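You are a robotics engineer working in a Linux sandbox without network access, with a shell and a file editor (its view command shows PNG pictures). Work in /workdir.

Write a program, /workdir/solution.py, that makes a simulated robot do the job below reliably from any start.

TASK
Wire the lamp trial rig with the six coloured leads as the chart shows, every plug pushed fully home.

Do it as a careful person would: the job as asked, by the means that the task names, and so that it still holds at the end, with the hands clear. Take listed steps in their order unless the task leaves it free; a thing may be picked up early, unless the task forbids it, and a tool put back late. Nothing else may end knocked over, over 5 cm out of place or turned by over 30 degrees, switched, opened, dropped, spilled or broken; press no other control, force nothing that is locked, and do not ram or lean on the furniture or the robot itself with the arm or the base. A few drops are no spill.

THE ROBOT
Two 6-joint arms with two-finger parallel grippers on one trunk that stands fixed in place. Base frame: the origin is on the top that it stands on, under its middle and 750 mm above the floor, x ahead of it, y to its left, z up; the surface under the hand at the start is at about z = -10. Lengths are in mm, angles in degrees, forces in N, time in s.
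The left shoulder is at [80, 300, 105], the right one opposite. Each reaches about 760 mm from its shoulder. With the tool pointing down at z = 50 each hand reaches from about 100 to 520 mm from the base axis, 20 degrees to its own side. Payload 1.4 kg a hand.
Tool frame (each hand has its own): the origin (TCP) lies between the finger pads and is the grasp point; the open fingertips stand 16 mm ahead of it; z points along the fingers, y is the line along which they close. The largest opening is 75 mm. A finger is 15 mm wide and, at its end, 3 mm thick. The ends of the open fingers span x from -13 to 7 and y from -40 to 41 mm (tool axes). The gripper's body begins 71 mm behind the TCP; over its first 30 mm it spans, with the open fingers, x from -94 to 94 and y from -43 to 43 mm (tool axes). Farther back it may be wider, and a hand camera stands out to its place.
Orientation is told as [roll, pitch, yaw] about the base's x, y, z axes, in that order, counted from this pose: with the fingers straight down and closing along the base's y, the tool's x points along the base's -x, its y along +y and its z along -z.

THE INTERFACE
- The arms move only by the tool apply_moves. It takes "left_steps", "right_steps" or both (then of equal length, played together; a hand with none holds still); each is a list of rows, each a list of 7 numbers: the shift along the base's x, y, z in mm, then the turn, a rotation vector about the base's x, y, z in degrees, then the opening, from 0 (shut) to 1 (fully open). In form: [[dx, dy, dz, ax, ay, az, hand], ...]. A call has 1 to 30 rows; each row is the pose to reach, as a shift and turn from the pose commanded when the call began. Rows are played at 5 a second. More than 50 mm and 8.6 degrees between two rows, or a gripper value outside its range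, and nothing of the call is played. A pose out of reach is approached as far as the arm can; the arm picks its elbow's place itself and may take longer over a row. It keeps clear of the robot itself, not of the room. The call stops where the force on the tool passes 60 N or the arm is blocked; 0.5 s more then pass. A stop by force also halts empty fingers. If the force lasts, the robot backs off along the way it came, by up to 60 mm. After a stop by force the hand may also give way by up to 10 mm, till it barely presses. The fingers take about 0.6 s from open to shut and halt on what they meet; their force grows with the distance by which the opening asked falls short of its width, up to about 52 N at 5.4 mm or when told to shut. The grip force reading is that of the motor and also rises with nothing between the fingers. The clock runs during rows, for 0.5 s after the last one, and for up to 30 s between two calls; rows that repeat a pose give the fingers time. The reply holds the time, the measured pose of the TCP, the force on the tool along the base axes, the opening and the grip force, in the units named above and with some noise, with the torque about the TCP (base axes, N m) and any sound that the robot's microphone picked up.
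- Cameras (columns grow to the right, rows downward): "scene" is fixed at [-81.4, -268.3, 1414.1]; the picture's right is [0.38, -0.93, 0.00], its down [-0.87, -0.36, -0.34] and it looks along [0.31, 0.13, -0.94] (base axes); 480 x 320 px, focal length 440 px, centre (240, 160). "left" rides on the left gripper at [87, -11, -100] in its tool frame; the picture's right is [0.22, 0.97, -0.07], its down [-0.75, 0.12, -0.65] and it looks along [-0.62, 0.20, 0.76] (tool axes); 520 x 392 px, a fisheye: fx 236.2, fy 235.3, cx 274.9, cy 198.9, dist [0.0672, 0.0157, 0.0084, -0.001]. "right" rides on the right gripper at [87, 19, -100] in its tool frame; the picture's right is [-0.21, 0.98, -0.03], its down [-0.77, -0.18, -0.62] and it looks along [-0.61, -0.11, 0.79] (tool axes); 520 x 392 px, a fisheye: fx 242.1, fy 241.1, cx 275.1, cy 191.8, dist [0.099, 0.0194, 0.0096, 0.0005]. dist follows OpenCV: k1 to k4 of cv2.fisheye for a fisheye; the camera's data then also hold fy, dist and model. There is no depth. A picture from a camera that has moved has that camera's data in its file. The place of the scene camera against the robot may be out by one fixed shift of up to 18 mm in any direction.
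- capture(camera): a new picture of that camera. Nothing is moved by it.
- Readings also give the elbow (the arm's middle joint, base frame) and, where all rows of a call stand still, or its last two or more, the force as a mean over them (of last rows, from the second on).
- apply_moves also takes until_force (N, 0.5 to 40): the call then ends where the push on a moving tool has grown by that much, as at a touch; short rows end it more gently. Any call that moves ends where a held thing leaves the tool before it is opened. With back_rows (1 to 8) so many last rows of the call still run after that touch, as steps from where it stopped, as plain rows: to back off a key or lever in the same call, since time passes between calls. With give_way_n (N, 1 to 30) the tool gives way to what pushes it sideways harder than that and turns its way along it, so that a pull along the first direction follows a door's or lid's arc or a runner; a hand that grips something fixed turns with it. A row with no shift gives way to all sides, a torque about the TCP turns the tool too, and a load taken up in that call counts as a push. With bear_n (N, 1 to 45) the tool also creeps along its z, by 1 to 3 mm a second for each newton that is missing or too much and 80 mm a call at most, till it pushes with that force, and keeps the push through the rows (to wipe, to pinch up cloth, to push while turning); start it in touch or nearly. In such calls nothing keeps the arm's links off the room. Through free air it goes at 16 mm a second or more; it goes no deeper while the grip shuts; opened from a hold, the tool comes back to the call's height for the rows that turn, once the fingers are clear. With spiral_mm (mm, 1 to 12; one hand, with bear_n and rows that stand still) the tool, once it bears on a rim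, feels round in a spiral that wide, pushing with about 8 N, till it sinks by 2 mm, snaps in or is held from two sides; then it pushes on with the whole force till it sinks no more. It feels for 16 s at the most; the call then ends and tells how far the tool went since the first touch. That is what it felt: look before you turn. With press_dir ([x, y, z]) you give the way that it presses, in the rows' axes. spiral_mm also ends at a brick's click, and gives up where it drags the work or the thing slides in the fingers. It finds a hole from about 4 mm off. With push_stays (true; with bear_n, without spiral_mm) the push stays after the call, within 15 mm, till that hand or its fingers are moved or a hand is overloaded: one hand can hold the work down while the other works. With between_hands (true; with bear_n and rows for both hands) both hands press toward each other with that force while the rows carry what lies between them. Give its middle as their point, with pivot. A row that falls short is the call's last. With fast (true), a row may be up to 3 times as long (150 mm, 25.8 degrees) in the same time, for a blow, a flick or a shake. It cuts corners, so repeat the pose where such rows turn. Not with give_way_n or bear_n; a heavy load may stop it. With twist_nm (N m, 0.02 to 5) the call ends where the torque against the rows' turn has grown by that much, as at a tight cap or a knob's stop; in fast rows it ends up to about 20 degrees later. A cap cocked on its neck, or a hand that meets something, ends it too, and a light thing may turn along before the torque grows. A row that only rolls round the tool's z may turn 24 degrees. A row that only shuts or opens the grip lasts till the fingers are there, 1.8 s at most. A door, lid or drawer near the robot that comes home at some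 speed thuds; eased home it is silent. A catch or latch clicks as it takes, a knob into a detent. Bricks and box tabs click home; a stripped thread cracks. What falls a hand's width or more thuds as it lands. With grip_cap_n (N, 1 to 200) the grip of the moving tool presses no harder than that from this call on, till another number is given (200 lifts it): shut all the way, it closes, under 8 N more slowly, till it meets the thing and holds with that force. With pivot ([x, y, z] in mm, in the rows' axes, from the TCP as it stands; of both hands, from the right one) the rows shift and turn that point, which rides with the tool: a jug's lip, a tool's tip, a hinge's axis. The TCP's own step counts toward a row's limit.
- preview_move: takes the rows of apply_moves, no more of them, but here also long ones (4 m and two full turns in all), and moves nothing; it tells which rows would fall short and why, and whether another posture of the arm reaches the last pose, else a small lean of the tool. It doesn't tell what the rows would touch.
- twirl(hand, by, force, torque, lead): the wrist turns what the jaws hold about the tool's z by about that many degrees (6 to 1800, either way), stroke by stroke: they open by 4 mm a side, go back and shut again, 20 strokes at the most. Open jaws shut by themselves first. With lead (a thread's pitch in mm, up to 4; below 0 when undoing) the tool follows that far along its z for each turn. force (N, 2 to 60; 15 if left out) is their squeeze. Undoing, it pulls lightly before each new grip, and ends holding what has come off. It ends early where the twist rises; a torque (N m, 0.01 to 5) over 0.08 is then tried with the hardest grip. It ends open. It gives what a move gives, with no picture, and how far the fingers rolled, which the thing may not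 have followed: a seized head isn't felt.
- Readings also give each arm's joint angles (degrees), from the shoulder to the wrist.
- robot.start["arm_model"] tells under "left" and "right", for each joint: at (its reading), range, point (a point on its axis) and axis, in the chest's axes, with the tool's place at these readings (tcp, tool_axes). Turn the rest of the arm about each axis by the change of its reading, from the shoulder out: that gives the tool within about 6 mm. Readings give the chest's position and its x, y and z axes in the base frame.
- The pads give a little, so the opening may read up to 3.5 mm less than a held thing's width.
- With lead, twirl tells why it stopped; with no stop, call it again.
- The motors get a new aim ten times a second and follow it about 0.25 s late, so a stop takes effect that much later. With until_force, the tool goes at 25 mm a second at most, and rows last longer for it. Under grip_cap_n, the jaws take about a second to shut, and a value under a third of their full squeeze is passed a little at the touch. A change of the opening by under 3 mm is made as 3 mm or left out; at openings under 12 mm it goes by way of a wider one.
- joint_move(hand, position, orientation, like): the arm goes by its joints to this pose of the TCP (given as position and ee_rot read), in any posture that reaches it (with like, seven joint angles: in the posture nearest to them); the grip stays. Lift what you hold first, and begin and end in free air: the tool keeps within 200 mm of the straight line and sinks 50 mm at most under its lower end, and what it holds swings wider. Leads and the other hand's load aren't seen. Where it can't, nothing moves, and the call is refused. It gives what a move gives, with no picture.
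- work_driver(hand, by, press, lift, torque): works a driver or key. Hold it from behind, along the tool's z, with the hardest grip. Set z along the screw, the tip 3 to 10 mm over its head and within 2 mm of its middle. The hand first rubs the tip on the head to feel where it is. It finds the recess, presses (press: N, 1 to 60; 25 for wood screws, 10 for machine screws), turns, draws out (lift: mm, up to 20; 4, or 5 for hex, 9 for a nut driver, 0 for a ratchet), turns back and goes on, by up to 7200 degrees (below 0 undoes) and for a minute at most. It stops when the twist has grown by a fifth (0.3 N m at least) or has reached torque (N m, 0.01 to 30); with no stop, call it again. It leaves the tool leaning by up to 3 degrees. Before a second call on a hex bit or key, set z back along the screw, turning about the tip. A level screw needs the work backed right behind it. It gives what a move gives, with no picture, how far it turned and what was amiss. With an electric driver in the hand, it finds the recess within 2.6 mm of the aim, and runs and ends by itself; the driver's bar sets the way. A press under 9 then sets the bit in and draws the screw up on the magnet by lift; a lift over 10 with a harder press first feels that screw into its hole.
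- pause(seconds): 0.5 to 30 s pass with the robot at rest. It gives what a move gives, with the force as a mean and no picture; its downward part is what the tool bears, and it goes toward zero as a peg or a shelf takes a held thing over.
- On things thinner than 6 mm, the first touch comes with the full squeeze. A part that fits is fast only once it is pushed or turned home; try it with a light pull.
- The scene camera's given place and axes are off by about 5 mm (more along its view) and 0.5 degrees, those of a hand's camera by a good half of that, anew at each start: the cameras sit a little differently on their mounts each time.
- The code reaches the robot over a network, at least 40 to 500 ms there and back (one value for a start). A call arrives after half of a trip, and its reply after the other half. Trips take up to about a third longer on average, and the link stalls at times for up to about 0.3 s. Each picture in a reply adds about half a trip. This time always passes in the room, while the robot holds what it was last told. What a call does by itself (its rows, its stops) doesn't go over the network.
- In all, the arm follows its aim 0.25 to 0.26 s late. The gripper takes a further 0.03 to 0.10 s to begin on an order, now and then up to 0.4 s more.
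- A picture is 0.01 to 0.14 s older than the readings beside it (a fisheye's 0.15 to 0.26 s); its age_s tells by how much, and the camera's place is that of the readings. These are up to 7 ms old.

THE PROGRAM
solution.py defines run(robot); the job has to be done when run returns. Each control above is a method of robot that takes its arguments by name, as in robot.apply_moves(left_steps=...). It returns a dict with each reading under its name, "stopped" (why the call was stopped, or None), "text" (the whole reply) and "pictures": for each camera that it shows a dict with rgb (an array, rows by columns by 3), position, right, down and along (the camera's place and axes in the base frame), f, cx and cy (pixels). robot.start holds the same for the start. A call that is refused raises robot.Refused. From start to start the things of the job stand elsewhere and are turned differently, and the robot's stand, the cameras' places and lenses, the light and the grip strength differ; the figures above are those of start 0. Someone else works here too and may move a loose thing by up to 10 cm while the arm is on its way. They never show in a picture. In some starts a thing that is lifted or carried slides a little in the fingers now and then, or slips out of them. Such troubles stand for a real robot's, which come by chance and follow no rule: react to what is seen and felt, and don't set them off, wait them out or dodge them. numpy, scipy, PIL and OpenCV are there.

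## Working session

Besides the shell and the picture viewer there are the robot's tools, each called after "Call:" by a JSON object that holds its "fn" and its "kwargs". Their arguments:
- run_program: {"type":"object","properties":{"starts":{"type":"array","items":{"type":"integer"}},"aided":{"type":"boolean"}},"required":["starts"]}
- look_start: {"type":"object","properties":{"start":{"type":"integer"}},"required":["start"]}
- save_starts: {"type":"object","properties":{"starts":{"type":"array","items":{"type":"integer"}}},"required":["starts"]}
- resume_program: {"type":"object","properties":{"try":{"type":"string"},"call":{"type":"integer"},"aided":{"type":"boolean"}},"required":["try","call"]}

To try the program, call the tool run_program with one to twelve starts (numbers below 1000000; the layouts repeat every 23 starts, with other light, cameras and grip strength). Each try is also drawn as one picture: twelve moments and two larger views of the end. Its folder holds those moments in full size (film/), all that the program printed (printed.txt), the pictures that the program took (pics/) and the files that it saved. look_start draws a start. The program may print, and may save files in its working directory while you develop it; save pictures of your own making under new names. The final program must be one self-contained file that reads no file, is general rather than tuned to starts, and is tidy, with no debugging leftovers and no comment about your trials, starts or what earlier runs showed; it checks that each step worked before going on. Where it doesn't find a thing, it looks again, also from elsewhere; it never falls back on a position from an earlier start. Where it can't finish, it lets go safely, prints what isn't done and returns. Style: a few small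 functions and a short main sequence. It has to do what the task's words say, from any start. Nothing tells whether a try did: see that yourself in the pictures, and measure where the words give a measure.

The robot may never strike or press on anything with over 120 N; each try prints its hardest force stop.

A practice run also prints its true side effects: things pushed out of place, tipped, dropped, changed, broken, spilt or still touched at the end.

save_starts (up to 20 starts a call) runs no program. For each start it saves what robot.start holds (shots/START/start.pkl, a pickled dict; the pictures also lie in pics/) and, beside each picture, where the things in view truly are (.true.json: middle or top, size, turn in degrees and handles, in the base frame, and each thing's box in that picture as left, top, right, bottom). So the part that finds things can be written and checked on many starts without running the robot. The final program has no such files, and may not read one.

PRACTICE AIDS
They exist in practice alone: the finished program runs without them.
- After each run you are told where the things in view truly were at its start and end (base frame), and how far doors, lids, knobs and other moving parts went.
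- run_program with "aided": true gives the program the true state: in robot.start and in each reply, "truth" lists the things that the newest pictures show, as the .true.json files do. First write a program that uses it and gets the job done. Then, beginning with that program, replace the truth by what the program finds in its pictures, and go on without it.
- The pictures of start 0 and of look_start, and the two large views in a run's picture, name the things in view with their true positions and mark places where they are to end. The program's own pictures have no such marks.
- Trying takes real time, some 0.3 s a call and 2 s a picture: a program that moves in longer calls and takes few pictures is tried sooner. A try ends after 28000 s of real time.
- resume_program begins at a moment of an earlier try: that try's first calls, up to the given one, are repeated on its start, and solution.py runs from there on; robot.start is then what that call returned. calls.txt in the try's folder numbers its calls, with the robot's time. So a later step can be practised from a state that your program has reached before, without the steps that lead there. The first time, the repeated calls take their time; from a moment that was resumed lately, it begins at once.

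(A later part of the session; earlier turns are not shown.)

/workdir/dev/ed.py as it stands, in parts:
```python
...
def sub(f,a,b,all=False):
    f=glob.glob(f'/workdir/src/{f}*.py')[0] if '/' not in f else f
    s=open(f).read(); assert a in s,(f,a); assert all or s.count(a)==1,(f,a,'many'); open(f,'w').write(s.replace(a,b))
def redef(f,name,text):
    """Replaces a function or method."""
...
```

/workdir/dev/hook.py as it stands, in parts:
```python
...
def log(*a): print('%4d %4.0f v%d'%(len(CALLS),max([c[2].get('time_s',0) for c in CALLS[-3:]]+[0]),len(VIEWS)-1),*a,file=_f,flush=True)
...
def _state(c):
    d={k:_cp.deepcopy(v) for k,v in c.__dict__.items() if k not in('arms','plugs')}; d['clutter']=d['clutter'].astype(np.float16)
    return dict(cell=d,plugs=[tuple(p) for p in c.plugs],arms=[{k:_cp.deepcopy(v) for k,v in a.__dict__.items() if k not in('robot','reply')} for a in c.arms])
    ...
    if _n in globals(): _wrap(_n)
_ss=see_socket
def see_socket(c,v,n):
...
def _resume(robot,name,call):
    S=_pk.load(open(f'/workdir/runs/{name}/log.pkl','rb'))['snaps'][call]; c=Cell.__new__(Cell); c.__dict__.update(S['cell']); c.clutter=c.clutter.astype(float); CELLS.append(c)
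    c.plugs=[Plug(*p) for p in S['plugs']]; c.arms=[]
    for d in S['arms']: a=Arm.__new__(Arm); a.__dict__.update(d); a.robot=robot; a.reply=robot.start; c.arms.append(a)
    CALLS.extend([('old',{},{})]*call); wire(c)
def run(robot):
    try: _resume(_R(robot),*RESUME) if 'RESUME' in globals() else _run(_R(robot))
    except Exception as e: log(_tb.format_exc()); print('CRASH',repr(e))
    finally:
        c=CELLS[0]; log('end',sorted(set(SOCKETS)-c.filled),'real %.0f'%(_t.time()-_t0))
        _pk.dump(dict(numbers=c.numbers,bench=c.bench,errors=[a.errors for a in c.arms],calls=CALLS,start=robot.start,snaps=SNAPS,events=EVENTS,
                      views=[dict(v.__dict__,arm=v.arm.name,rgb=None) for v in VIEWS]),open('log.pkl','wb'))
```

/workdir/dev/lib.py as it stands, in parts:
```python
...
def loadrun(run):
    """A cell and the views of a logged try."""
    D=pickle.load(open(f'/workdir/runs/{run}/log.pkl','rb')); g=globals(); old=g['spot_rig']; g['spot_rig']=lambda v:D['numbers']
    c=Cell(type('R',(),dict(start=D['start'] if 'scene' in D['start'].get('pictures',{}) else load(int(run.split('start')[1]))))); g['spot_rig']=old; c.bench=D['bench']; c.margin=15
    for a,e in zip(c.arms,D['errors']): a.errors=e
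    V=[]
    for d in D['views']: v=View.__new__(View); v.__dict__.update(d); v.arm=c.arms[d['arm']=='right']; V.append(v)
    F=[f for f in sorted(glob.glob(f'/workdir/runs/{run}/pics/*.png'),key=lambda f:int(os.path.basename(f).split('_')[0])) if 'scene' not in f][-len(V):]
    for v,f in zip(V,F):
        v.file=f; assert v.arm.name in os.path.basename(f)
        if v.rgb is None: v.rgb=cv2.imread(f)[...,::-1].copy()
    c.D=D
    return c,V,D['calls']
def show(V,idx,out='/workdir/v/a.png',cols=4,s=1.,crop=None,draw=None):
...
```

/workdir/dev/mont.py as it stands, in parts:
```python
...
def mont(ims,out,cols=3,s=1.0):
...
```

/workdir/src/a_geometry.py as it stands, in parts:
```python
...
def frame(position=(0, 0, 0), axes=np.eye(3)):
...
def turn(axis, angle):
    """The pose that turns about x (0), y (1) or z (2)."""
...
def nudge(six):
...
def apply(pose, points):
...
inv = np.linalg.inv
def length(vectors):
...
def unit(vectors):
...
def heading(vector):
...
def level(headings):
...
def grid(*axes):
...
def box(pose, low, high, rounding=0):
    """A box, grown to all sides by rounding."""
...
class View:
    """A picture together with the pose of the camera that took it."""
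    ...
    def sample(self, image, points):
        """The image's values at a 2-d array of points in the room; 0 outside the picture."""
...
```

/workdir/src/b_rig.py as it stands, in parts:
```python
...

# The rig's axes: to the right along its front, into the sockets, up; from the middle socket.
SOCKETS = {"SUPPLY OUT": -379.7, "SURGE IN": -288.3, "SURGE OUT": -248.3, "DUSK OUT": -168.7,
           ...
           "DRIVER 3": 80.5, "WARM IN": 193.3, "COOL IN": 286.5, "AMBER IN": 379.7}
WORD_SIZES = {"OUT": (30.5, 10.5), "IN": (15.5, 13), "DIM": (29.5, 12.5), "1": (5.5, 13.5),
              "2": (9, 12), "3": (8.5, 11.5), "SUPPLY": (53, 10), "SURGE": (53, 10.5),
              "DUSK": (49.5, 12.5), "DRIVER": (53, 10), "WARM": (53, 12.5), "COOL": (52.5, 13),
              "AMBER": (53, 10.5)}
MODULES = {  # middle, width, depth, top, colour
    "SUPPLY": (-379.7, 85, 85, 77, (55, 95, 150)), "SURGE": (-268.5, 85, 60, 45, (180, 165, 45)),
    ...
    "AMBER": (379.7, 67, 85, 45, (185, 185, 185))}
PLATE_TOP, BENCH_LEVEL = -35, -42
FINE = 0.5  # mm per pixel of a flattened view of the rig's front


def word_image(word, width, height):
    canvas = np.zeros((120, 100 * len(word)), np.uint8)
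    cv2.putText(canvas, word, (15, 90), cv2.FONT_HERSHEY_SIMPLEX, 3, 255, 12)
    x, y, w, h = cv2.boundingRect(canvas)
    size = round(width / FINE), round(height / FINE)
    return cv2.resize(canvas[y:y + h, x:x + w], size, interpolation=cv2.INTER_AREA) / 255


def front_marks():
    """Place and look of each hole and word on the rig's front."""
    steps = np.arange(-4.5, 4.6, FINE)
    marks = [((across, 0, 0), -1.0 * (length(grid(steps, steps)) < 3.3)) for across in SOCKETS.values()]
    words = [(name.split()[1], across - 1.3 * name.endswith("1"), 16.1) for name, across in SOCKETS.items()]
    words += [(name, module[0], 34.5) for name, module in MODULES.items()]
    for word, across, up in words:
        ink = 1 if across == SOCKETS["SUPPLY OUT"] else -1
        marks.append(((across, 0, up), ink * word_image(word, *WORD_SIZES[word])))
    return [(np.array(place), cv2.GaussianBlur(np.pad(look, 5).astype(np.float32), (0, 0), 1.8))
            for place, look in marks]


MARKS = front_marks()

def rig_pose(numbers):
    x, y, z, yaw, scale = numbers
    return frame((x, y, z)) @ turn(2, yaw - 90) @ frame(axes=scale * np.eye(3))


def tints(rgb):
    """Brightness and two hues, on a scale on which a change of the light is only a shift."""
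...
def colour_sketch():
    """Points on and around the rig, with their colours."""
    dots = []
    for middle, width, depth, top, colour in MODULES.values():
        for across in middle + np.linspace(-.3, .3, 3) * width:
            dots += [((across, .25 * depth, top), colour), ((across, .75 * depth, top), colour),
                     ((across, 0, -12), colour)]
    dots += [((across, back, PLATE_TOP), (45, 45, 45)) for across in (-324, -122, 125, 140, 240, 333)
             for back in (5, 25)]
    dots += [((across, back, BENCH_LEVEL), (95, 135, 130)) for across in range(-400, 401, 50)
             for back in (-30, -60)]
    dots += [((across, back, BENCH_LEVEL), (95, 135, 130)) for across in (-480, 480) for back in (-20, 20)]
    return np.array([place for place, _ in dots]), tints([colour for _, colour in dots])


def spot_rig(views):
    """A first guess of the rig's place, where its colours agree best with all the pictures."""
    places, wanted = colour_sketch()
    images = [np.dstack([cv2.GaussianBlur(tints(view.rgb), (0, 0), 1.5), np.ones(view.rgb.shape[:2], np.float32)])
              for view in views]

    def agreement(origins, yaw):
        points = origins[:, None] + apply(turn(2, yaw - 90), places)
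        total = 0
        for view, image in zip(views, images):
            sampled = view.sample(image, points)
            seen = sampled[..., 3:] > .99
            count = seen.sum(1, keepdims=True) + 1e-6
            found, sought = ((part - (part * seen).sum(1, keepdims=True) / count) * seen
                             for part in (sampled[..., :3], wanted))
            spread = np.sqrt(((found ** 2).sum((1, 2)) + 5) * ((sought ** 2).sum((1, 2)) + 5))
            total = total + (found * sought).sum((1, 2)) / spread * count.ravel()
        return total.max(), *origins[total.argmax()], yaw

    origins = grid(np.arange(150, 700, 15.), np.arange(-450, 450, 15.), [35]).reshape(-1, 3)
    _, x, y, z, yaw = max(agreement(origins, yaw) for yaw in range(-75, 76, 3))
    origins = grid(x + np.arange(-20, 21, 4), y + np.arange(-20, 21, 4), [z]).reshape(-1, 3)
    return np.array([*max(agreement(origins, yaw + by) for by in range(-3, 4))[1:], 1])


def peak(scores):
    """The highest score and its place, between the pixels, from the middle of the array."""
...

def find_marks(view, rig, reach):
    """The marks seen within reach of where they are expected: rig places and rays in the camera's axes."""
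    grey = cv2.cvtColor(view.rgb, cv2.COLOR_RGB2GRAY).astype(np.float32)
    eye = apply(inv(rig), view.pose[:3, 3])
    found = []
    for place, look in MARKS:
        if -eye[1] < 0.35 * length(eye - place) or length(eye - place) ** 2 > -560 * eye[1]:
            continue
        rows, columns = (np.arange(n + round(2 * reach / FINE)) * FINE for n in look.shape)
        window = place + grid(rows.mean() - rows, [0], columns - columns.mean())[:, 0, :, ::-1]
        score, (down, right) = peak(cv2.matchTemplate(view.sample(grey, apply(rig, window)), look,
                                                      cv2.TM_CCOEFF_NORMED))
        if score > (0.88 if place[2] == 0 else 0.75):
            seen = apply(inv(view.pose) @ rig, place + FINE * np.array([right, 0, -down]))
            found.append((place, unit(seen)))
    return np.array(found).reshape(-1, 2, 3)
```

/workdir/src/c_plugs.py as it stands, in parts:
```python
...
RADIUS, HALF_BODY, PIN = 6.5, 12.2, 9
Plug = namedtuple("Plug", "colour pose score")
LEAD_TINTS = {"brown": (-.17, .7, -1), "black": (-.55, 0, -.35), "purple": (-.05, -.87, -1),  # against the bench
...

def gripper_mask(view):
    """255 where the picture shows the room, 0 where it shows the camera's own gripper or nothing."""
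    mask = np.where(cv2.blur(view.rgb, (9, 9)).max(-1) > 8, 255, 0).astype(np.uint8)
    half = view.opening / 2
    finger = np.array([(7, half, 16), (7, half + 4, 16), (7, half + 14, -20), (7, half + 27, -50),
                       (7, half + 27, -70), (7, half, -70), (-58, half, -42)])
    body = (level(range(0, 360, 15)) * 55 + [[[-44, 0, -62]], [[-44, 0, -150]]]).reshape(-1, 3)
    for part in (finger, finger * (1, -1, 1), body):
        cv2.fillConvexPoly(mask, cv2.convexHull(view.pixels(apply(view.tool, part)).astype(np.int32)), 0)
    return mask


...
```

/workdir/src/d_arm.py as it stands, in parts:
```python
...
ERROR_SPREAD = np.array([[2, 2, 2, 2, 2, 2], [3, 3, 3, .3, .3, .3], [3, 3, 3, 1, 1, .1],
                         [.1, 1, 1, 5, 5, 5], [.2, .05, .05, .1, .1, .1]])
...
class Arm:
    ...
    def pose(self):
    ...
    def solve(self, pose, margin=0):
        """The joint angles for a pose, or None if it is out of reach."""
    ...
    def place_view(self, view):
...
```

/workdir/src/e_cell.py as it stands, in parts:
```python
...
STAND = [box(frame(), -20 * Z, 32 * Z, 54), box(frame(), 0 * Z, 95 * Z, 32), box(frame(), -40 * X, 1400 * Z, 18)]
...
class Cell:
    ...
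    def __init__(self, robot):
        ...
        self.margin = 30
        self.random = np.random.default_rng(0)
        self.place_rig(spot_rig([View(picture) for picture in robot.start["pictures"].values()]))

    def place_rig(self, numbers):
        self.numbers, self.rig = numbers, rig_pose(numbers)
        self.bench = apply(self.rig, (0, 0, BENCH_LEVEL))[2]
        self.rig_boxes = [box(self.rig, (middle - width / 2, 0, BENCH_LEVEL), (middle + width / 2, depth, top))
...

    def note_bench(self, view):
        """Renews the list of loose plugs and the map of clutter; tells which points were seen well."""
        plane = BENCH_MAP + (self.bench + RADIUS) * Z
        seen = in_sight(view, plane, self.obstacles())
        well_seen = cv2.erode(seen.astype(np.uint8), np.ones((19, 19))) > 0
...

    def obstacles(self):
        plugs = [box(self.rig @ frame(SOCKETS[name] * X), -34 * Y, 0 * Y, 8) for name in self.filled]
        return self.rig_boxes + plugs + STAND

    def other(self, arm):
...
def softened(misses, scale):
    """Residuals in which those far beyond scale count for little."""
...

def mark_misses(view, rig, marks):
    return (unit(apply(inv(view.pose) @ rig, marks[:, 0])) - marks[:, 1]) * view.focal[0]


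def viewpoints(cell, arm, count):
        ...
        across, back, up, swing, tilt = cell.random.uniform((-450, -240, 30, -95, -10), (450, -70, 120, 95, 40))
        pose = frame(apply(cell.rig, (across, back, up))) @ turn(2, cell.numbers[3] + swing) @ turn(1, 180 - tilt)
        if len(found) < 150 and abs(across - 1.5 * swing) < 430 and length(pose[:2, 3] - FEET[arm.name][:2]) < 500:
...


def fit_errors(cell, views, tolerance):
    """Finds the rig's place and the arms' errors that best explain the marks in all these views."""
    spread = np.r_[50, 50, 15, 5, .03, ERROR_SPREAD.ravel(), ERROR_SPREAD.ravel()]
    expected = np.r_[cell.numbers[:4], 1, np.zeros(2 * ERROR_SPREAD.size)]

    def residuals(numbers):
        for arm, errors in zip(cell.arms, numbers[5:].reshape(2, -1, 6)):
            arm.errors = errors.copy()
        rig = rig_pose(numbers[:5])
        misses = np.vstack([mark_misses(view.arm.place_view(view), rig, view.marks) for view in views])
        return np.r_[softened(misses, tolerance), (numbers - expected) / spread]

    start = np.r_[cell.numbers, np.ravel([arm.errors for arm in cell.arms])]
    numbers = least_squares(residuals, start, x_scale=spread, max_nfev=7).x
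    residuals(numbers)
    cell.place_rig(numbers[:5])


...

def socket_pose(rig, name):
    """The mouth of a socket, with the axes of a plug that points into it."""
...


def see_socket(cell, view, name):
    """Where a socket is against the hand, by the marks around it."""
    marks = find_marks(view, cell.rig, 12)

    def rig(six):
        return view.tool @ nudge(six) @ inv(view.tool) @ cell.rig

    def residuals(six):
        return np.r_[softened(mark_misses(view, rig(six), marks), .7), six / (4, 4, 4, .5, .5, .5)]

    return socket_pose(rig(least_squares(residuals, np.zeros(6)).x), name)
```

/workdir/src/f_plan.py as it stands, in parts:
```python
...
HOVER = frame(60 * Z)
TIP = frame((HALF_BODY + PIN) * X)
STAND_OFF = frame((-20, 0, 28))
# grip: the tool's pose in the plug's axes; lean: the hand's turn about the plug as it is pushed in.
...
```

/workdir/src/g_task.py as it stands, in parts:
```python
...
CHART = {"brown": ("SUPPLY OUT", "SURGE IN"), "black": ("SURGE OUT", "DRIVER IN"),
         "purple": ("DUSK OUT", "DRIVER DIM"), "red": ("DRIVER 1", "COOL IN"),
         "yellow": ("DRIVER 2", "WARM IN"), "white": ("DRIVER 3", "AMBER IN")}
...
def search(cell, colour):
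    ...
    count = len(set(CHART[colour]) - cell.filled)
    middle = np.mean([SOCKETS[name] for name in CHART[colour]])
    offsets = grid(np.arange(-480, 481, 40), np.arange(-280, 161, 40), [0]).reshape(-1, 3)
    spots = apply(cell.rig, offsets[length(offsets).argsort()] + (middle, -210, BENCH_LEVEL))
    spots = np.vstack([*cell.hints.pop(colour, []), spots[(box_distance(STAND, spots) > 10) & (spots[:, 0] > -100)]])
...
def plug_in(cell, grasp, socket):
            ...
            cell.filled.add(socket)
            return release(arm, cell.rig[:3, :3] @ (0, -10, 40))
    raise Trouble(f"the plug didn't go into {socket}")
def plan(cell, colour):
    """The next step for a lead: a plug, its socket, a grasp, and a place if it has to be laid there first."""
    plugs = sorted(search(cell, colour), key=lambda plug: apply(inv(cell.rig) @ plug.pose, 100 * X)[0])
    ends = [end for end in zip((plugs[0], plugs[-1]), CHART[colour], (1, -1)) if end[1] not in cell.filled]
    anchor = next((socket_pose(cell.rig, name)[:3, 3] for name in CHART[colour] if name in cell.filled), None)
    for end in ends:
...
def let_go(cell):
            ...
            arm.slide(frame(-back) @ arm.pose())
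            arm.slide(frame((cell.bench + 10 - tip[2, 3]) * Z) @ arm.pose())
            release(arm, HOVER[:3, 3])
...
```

View /workdir/v/a.png

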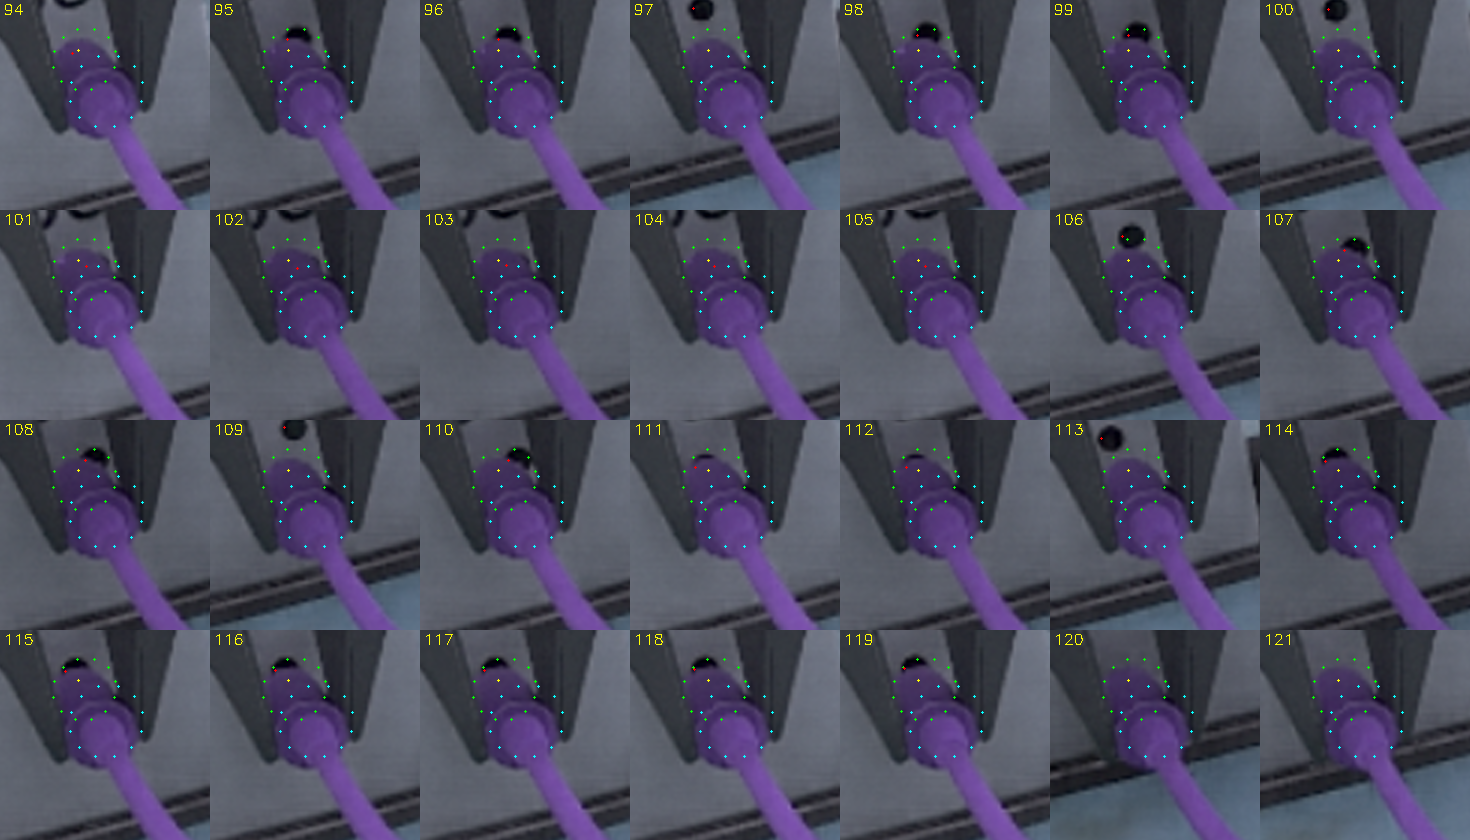

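```bash
cd /workdir/dev && python3 - <<'EOF'
from ed import *
s=open('/workdir/src/b_rig.py').read()
a=s.index("# The rig's axes"); b=s.index('WORD_SIZES'); c=s.index('MODULES = {'); d=s.index('FINE = 0.5')
s=s[:a]+'''# The rig's axes: to the right along its front, into the sockets, up; from the middle of the sockets' row.
MODULES = {  # middle, width, depth, top, colour
    "SUPPLY": (-374.6, 85, 85, 77, (55, 95, 150)), "SURGE": (-264.7, 85, 60, 45, (180, 165, 45)),
    "DUSK": (-166.5, 63, 60, 45, (115, 120, 130)), "DRIVER": (-1.4, 214, 70, 45, (185, 185, 190)),
    "WARM": (190.8, 67, 85, 45, (185, 185, 185)), "COOL": (282.8, 67, 85, 45, (185, 185, 185)),
    "AMBER": (374.8, 67, 85, 45, (185, 185, 185))}
SOCKETS = {"SUPPLY OUT": 0, "SURGE IN": -20, "SURGE OUT": 20, "DUSK OUT": 0,  # from the module's middle
           "DRIVER IN": -84, "DRIVER DIM": -44, "DRIVER 1": 2, "DRIVER 2": 42, "DRIVER 3": 82,
           "WARM IN": 0, "COOL IN": 0, "AMBER IN": 0}
'''+s[b:c]+'SOCKET_HEIGHT, PLATE = 35, 7\n'+s[d:]
open('/workdir/src/b_rig.py','w').write(s)
redef('b','front_marks','''
def front_marks():
    """Of each hole and word on the rig's front: its module's middle, its place from there, its look."""
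    steps = np.arange(-4.5, 4.6, FINE)
    marks = [(module, (0, 0, 34.5), word_image(module)) for module in MODULES]
    for name, across in SOCKETS.items():
        module, word = name.split()
        marks += [(module, (across - 1.3 * (word == "1"), 0, 16.1), word_image(word))]
    marks = [(module, place, look if module == "SUPPLY" else -look) for module, place, look in marks]
    marks += [(name.split()[0], (across, 0, 0), -1. * (length(grid(steps, steps)) < 3.3)) for name, across in SOCKETS.items()]
    return [(MODULES[module][0] * X, np.array(place), cv2.GaussianBlur(np.pad(look, 5).astype(np.float32), (0, 0), 1.8))
            for module, place, look in marks]
''')
sub('b','def word_image(word, width, height):','def word_image(word):')
sub('b','size = round(width / FINE), round(height / FINE)','size = [round(side / FINE) for side in WORD_SIZES[word]]')
redef('b','rig_pose','''
class Rig(namedtuple("Rig", "pose size")):
    """size: how large the modules are against their listed measures."""

    def points(self, middles, places):
        return apply(self.pose, middles + self.size * np.asarray(places))

    def socket(self, name):
        """The mouth of a socket, with the axes of a plug that points into it."""
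        return self.pose @ frame((MODULES[name.split()[0]][0] + self.size * SOCKETS[name]) * X) @ turn(2, 90)

    def bench(self):
        return self.pose[2, 3] - self.size * SOCKET_HEIGHT - PLATE

    def boxes(self):
        """The modules, the dusk sensor, the plate under them and the chart behind."""
        parts = [(middle, (-width / 2, 0, -50), (width / 2, depth, top)) for middle, width, depth, top, _ in MODULES.values()]
        parts += [(MODULES["DUSK"][0], (-18, 10, 0), (18, 50, 67)), (0, (-440, -10, -50), (440, 95, -SOCKET_HEIGHT))]
        return [box(self.pose @ frame(middle * X), *self.size * np.array(corners)) for middle, *corners in parts] + [
            box(self.pose @ frame(111 * Y) @ turn(0, -19), (-215, -3, -50), (245, 40, 440))]


def rig_at(x, y, z, yaw, size):
    return Rig(frame((x, y, z)) @ turn(2, yaw - 90), size)
''')
sub('b','PLATE_TOP','-SOCKET_HEIGHT'); sub('b','BENCH_LEVEL','-SOCKET_HEIGHT - PLATE',1)
sub('b','(-324, -122, 125, 140, 240, 333)','(-320, -120, 123, 138, 237, 329)')
redef('b','find_marks','''
def find_marks(view, rig, reach):
    """The marks seen within reach of where they are expected: module's middle, place, and ray from the camera."""
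    grey = cv2.cvtColor(view.rgb, cv2.COLOR_RGB2GRAY).astype(np.float32)
    eye = apply(inv(rig.pose), view.pose[:3, 3])
    found = []
    for middle, place, look in MARKS:
        distance = length(eye - middle - place)
        if -eye[1] < distance * max(.35, distance / 560):
            continue
        rows, columns = (np.arange(n + round(2 * reach / FINE)) * FINE for n in look.shape)
        window = rig.points(middle, place + grid(rows.mean() - rows, [0], columns - columns.mean())[:, 0, :, ::-1])
        score, (down, right) = peak(cv2.matchTemplate(view.sample(grey, window), look, cv2.TM_CCOEFF_NORMED))
        if score > (0.88 if place[2] == 0 else 0.75):
            seen = rig.points(middle, place + FINE * np.array([right, 0, -down]))
            found.append((middle, place, unit(apply(inv(view.pose), seen))))
    return np.array(found).reshape(-1, 3, 3)
''')
redef('e','place_rig','')
sub('e','''        self.place_rig(spot_rig([View(picture) for picture in robot.start["pictures"].values()]))''','''        self.rig = spot_rig([View(picture) for picture in robot.start["pictures"].values()])''')
sub('b','return np.array([*max(agreement(origins, yaw + by) for by in range(-3, 4))[1:], 1])','return rig_at(*max(agreement(origins, yaw + by) for by in range(-3, 4))[1:], 1)')
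redef('e','obstacles','''
    def obstacles(self):
        return self.rig.boxes() + STAND + [box(self.rig.socket(name), -34 * X, 0 * X, 8) for name in self.filled]
''')
sub('e','self.bench','self.rig.bench()',1)
redef('e','mark_misses','''
def mark_misses(view, rig, marks):
    return (unit(apply(inv(view.pose), rig.points(marks[:, 0], marks[:, 1]))) - marks[:, 2]) * view.focal[0]
''')
sub('e','frame(apply(cell.rig, (across, back, up))) @ turn(2, cell.numbers[3] + swing)','cell.rig.pose @ frame((across, back, up)) @ turn(2, 90 + swing)')
redef('e','fit_errors','''
def fit_errors(cell, views, tolerance):
    """Finds the rig's place and size and the arms' errors that best explain the marks in all these views."""
    spread = np.r_[50, 50, 15, 5, .04, ERROR_SPREAD.ravel(), ERROR_SPREAD.ravel()]
    expected = np.r_[cell.rig.pose[:3, 3], heading(cell.rig.pose[:, 1]), 1, np.zeros(2 * ERROR_SPREAD.size)]

    def residuals(numbers):
        cell.rig = rig_at(*numbers[:5])
        for arm, errors in zip(cell.arms, numbers[5:].reshape(2, -1, 6)):
            arm.errors = errors.copy()
        misses = np.vstack([mark_misses(view.arm.place_view(view), cell.rig, view.marks) for view in views])
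        return np.r_[softened(misses, tolerance), (numbers - expected) / spread]

    start = np.r_[expected[:4], cell.rig.size, np.ravel([arm.errors for arm in cell.arms])]
    residuals(least_squares(residuals, start, x_scale=spread, max_nfev=7).x)
''')
redef('e','socket_pose','')
redef('e','see_socket','''
def see_socket(cell, view, name):
    """Where a socket is against the hand, by the marks around it."""
    marks = find_marks(view, cell.rig, 12)

    def rig(six):
        return Rig(view.tool @ nudge(six) @ inv(view.tool) @ cell.rig.pose, cell.rig.size)

    def residuals(six):
        return np.r_[softened(mark_misses(view, rig(six), marks), .7), six / (4, 4, 4, .5, .5, .5)]

    return rig(least_squares(residuals, np.zeros(6)).x).socket(name)
''')
for f in 'fg':
    p=glob.glob(f'/workdir/src/{f}*')[0]; s=open(p).read()
    s=s.replace('socket_pose(cell.rig, ','cell.rig.socket(').replace('inv(cell.rig)','inv(cell.rig.pose)').replace('cell.rig[','cell.rig.pose[').replace('cell.bench','cell.rig.bench()').replace('cell.numbers[3]','heading(cell.rig.pose[:, 1])')
    open(p,'w').write(s)
sub('g','''    middle = np.mean([SOCKETS[name] for name in CHART[colour]])
''','''    middle = np.mean([MODULES[name.split()[0]][0] for name in CHART[colour]])
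''')
sub('g','apply(cell.rig, offsets[length(offsets).argsort()] + (middle, -210, BENCH_LEVEL))','apply(cell.rig.pose, offsets[length(offsets).argsort()] + (middle, -210, -SOCKET_HEIGHT))')
H='/workdir/dev/hook.py'
sub(H,"numbers=c.numbers,bench=c.bench,","numbers=[*c.rig.pose[:3,3],heading(c.rig.pose[:,1]),c.rig.size],")
sub(H,"d['clutter']=d['clutter'].astype(np.float16)","d['clutter']=d['clutter'].astype(np.float16); d['rig']=tuple(c.rig)")
sub(H,"c.clutter=c.clutter.astype(float);","c.clutter=c.clutter.astype(float); c.rig=Rig(*c.rig);")
sub('/workdir/dev/lib.py',"lambda v:D['numbers']","lambda v:rig_at(*D['numbers'])"); sub('/workdir/dev/lib.py'," c.bench=D['bench'];","")
EOF
cat > t.py <<'EOF'
from lib import *
np.set_printoptions(precision=1)
for run in sorted(os.listdir('/workdir/runs'))[-7:]:
    c,V,C=loadrun(run); R={}
    for reach,tol in ((8,2),(5,1)):
        for v in V[:24]: v.marks=find_marks(v,c.rig,reach)
        fit_errors(c,V[:24],tol)
    for v in V[:24]:
        for m,p,ray in v.marks:
            T=inv(c.rig.pose)@v.pose; d=T[:3,:3]@ray; o=T[:3,3]-m-c.rig.size*p; A=(np.eye(3)-np.outer(d,d))/length(o); R.setdefault(m[0],[]).append((A,A@o)); R.setdefault(('w',p[2]),[]).append((A,A@o))
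    f=lambda k: np.linalg.lstsq(np.vstack([a for a,b in R[k]]),np.concatenate([b for a,b in R[k]]))[0] if k in R else np.full(3,9)
    H=np.array([f(m[0]) for m in MODULES.values()])
    e=np.concatenate([length(mark_misses(v,c.rig,v.marks)) for v in V[:24]])
    print(run,'size %.3f res %.2f'%(c.rig.size,np.median(e)),'u',H[:,0],'v',H[:,1],'w',H[:,2],'rows',np.array([f(('w',h))[2] for h in (0,16.1,34.5)]))
    P=[]
    for v in V[:24]:
        c.plugs=[]; c.note_bench(v); P+=[(p,v) for p in c.plugs if p.score>.75]
    zs=[]
    while P:
        G=[q for q in P if length((q[0].pose-P[0][0].pose)[:3,3])<15]; P=[q for q in P if length((q[0].pose-P[0][0].pose)[:3,3])>=15]
        if len(G)<4: continue
        A=[np.eye(3)-np.outer(*[unit((p.pose-v.pose)[:3,3])]*2) for p,v in G]; x=np.linalg.solve(sum(A),sum(a@p.pose[:3,3] for a,(p,v) in zip(A,G))); zs.append(x[2]-c.rig.bench())
    print('    plug height',np.array(zs))
    D=c.D; D['numbers']=[*c.rig.pose[:3,3],heading(c.rig.pose[:,1]),c.rig.size]; D['errors']=[a.errors for a in c.arms]
    for d,v in zip(D['views'],V): v.arm.place_view(v); d['pose'],d['tool']=v.pose,v.tool
    pickle.dump(D,open(f'/workdir/runs/{run}/log.pkl','wb'))
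EOF
python3 t.py
```

```text
014_start0 size 0.986 res 0.31 u [-0.1  0.1 -0.   0.  -0.3 -0.3  0.3] v [ 0.6 -0.5 -0.1  0.1  0.5 -0.8 -0.9] w [ 0.   0.2  0.  -0.1  0.5  0.9  0.3] rows [ 0.1 -0.1  0. ]
    plug height [7.  6.8 8.  6.2 7.  7.1 8.4]
015_start1 size 0.999 res 0.34 u [-0.2  0.   0.1  0.  -0.5  0.  -0.7] v [ 0.6 -0.2  0.1  0.1  0.5 -0.4 -1.3] w [ 0.2  0.  -0.  -0.1 -0.6  0.6  0.7] rows [ 0.1 -0.2  0.1]
    plug height [7.4 7.  7.5]
015_start2 size 1.035 res 0.31 u [-0.2  0.1  0.1 -0.1  0.  -0.1 -0.3] v [ 0.4 -0.2 -0.4  0.1  0.2 -0.1 -0.5] w [ 0.1  0.   0.1 -0.  -0.1  0.1  0.2] rows [ 0.1 -0.1 -0. ]
    plug height [7.9 7.3 7.  8.4 9.6 7.1 8.7 7.6]
015_start3 size 1.013 res 0.29 u [ 0.   0.  -0.1 -0.   0.1 -0.1  0.6] v [ 0.4 -0.4 -0.1  0.1 -0.2 -0.1  1. ] w [ 0.2  0.2 -0.  -0.1  0.2  0.1 -0.2] rows [ 0.1 -0.1  0.1]
    plug height [8.6 6.9 7.5 8.5 6.7 7.8 6.3]
015_start4 size 1.039 res 0.25 u [-0.   0.   0.1 -0.   0.1 -0.1 -0. ] v [ 0.2 -0.2  0.2 -0.1  0.3 -0.  -0.8] w [ 0.1  0.1 -0.1 -0.  -0.   0.   0.3] rows [ 0.1 -0.1  0.1]
    plug height [6.7 7.5 6.4 6.8 6.6 6.5 7.6]
015_start5 size 1.026 res 0.43 u [-0.  -0.2 -0.  -0.  -0.1  0.3  0.2] v [ 0.7  0.  -0.1 -0.2  0.4  0.5  0.2] w [ 0.1  0.2 -0.  -0.1 -0.1  0.  -0.2] rows [-0.  -0.1  0.1]
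    plug height [6.6 7.1 5.4 6.9 8.1 6.8 6.7 6.8 7.9]
015_start6 size 1.017 res 0.39 u [-0.  -0.   0.1 -0.   0.1  2.   3.5] v [ 0.4 -0.4 -0.   0.1  3.1  2.2  1.6] w [ 0.1  0.   0.1 -0.1 -1.9 -1.1 -0.4] rows [-0.  -0.1  0.1]
    plug height [6.9 6.5 5.7 6.7 6.5 5.2]
```

```bash
cd /workdir/dev && python3 - <<'EOF'
from ed import *
sub('b','SOCKET_HEIGHT, PLATE = 35, 7','SOCKET_HEIGHT, PLATE = 35, 6.5')
sub('f','TIP = frame((HALF_BODY + PIN) * X)\n','')
sub('c','''Plug = namedtuple''','''TIP = frame((HALF_BODY + PIN) * X)
Plug = namedtuple''')
sub('c','''def gripper_mask(view):''','''def see_held(view, tip):
    """The pose of the held plug's tip in the tool's axes, by the edges of its body's two ends."""
    image, body = cv2.GaussianBlur(tints(view.rgb) * np.float32([2, .5, .5]), (0, 0), .6), tip @ inv(TIP)
    radius = view.opening / 2 + .3
    shifts = grid([0], np.arange(-1.5, 1.6, .25), np.arange(-10, 10.1, .25))[0]

    def edge(end, angles):
        spokes = level(angles)[:, ::-1]
        inner, outer = (view.sample(image, apply(view.tool @ body, shifts.reshape(-1, 1, 3) + end * X + spokes * (radius + by)))
                        for by in (-.5, .5))
        return np.sqrt(length(inner - outer)).mean(1).reshape(shifts.shape[:2])

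    rear, front = edge(-HALF_BODY, range(0, 360, 12)), edge(HALF_BODY, range(-50, 51, 10))
    ups = shifts[0, :, 2]
    scores = rear[:, :, None] + .5 * front[:, None] - .001 * (ups[:, None] ** 2 + (ups[:, None] - ups) ** 2)
    side, low, high = np.unravel_index(scores.argmax(), scores.shape)
    return body @ frame((shifts[side, low] + shifts[side, high]) / 2) @ turn(1, heading((2 * HALF_BODY, ups[low] - ups[high]))) @ TIP


def gripper_mask(view):''')
EOF
cat > t_held.py <<'EOF'
from lib import *
np.set_printoptions(precision=1)
ims=[]
for run in sys.argv[1:]:
  c,V,C=loadrun(run); o=''
  for e in c.D['events']:
    if e[0]=='push_in' and tuple(e[3][3])==(0,-.5):
        i=[i for i,v in enumerate(V) if v.call>e[1]][0]; v=V[i]
        T=[see_held(V[j],v.tip) for j in (i,i+1)]; d=inv(v.tip)@T[0]; x=(inv(see_socket(c,V[i+1],e[3][2]))@V[i+1].tool@T[1])[0,3]
        P=v.tool@T[0]@inv(TIP); ring=level(range(0,360,30))[:,::-1]*(v.opening/2+.3)
        S=see_socket(c,v,e[3][2])
        show(V,[i],s=3,crop=(50,54),cols=1,draw=lambda v:[(apply(P,ring[[-2,-1,0,1,2]]+12.2*X),(0,255,0)),(apply(P,ring-12.2*X),(255,255,0)),(S[:3,3],(0,0,255))]); im=cv2.imread('/workdir/v/a.png')
        cv2.putText(im,'%.1f %.1f %.0f|%.1f x%.1f'%(*d[1:3,3],np.degrees(d[2,0]),(inv(T[0])@T[1])[2,3],x),(0,158),0,.38,(255,255,255)); ims.append(im)
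mont(ims,'/workdir/v/a.png',10)
EOF
python3 t_held.py 014_start0 015_start{1,2,3,4,6}
```

```text
Traceback (most recent call last):
  File "/workdir/dev/t_held.py", line 7, in <module>
    if e[0]=='push_in' and tuple(e[3][3])==(0,-.5):
                           ~~~~~^^^^^^^^^
TypeError: 'int' object is not iterable
```

View /workdir/v/a.png

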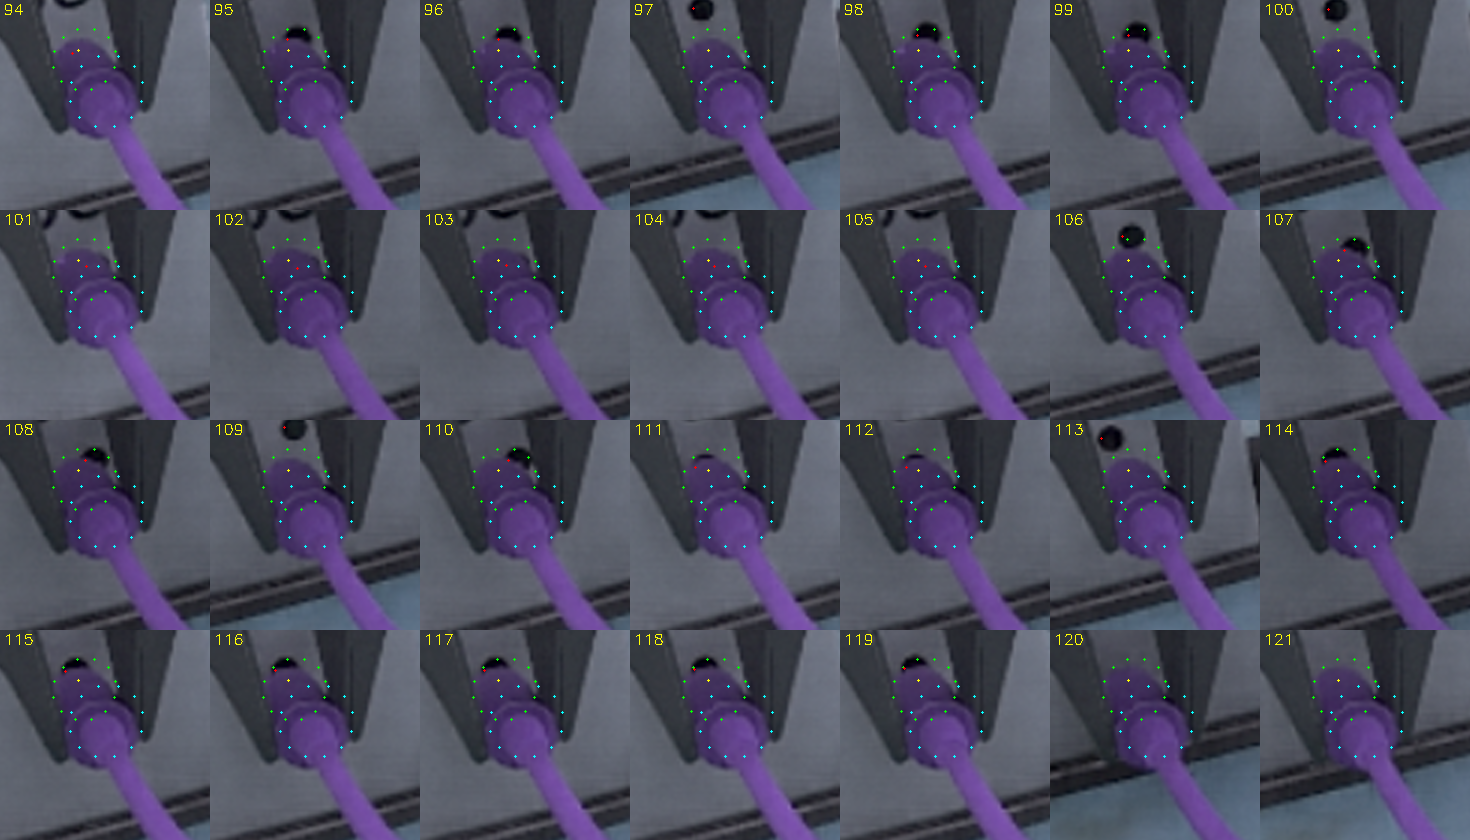

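```bash
cd /workdir/dev && sed -i 's/e\[3\]\[3\]/e[3][-1]/' t_held.py && rm ../v/a.png && python3 t_held.py 014_start0 015_start{1,2,3,4,6}
```

```text
(no output)
```

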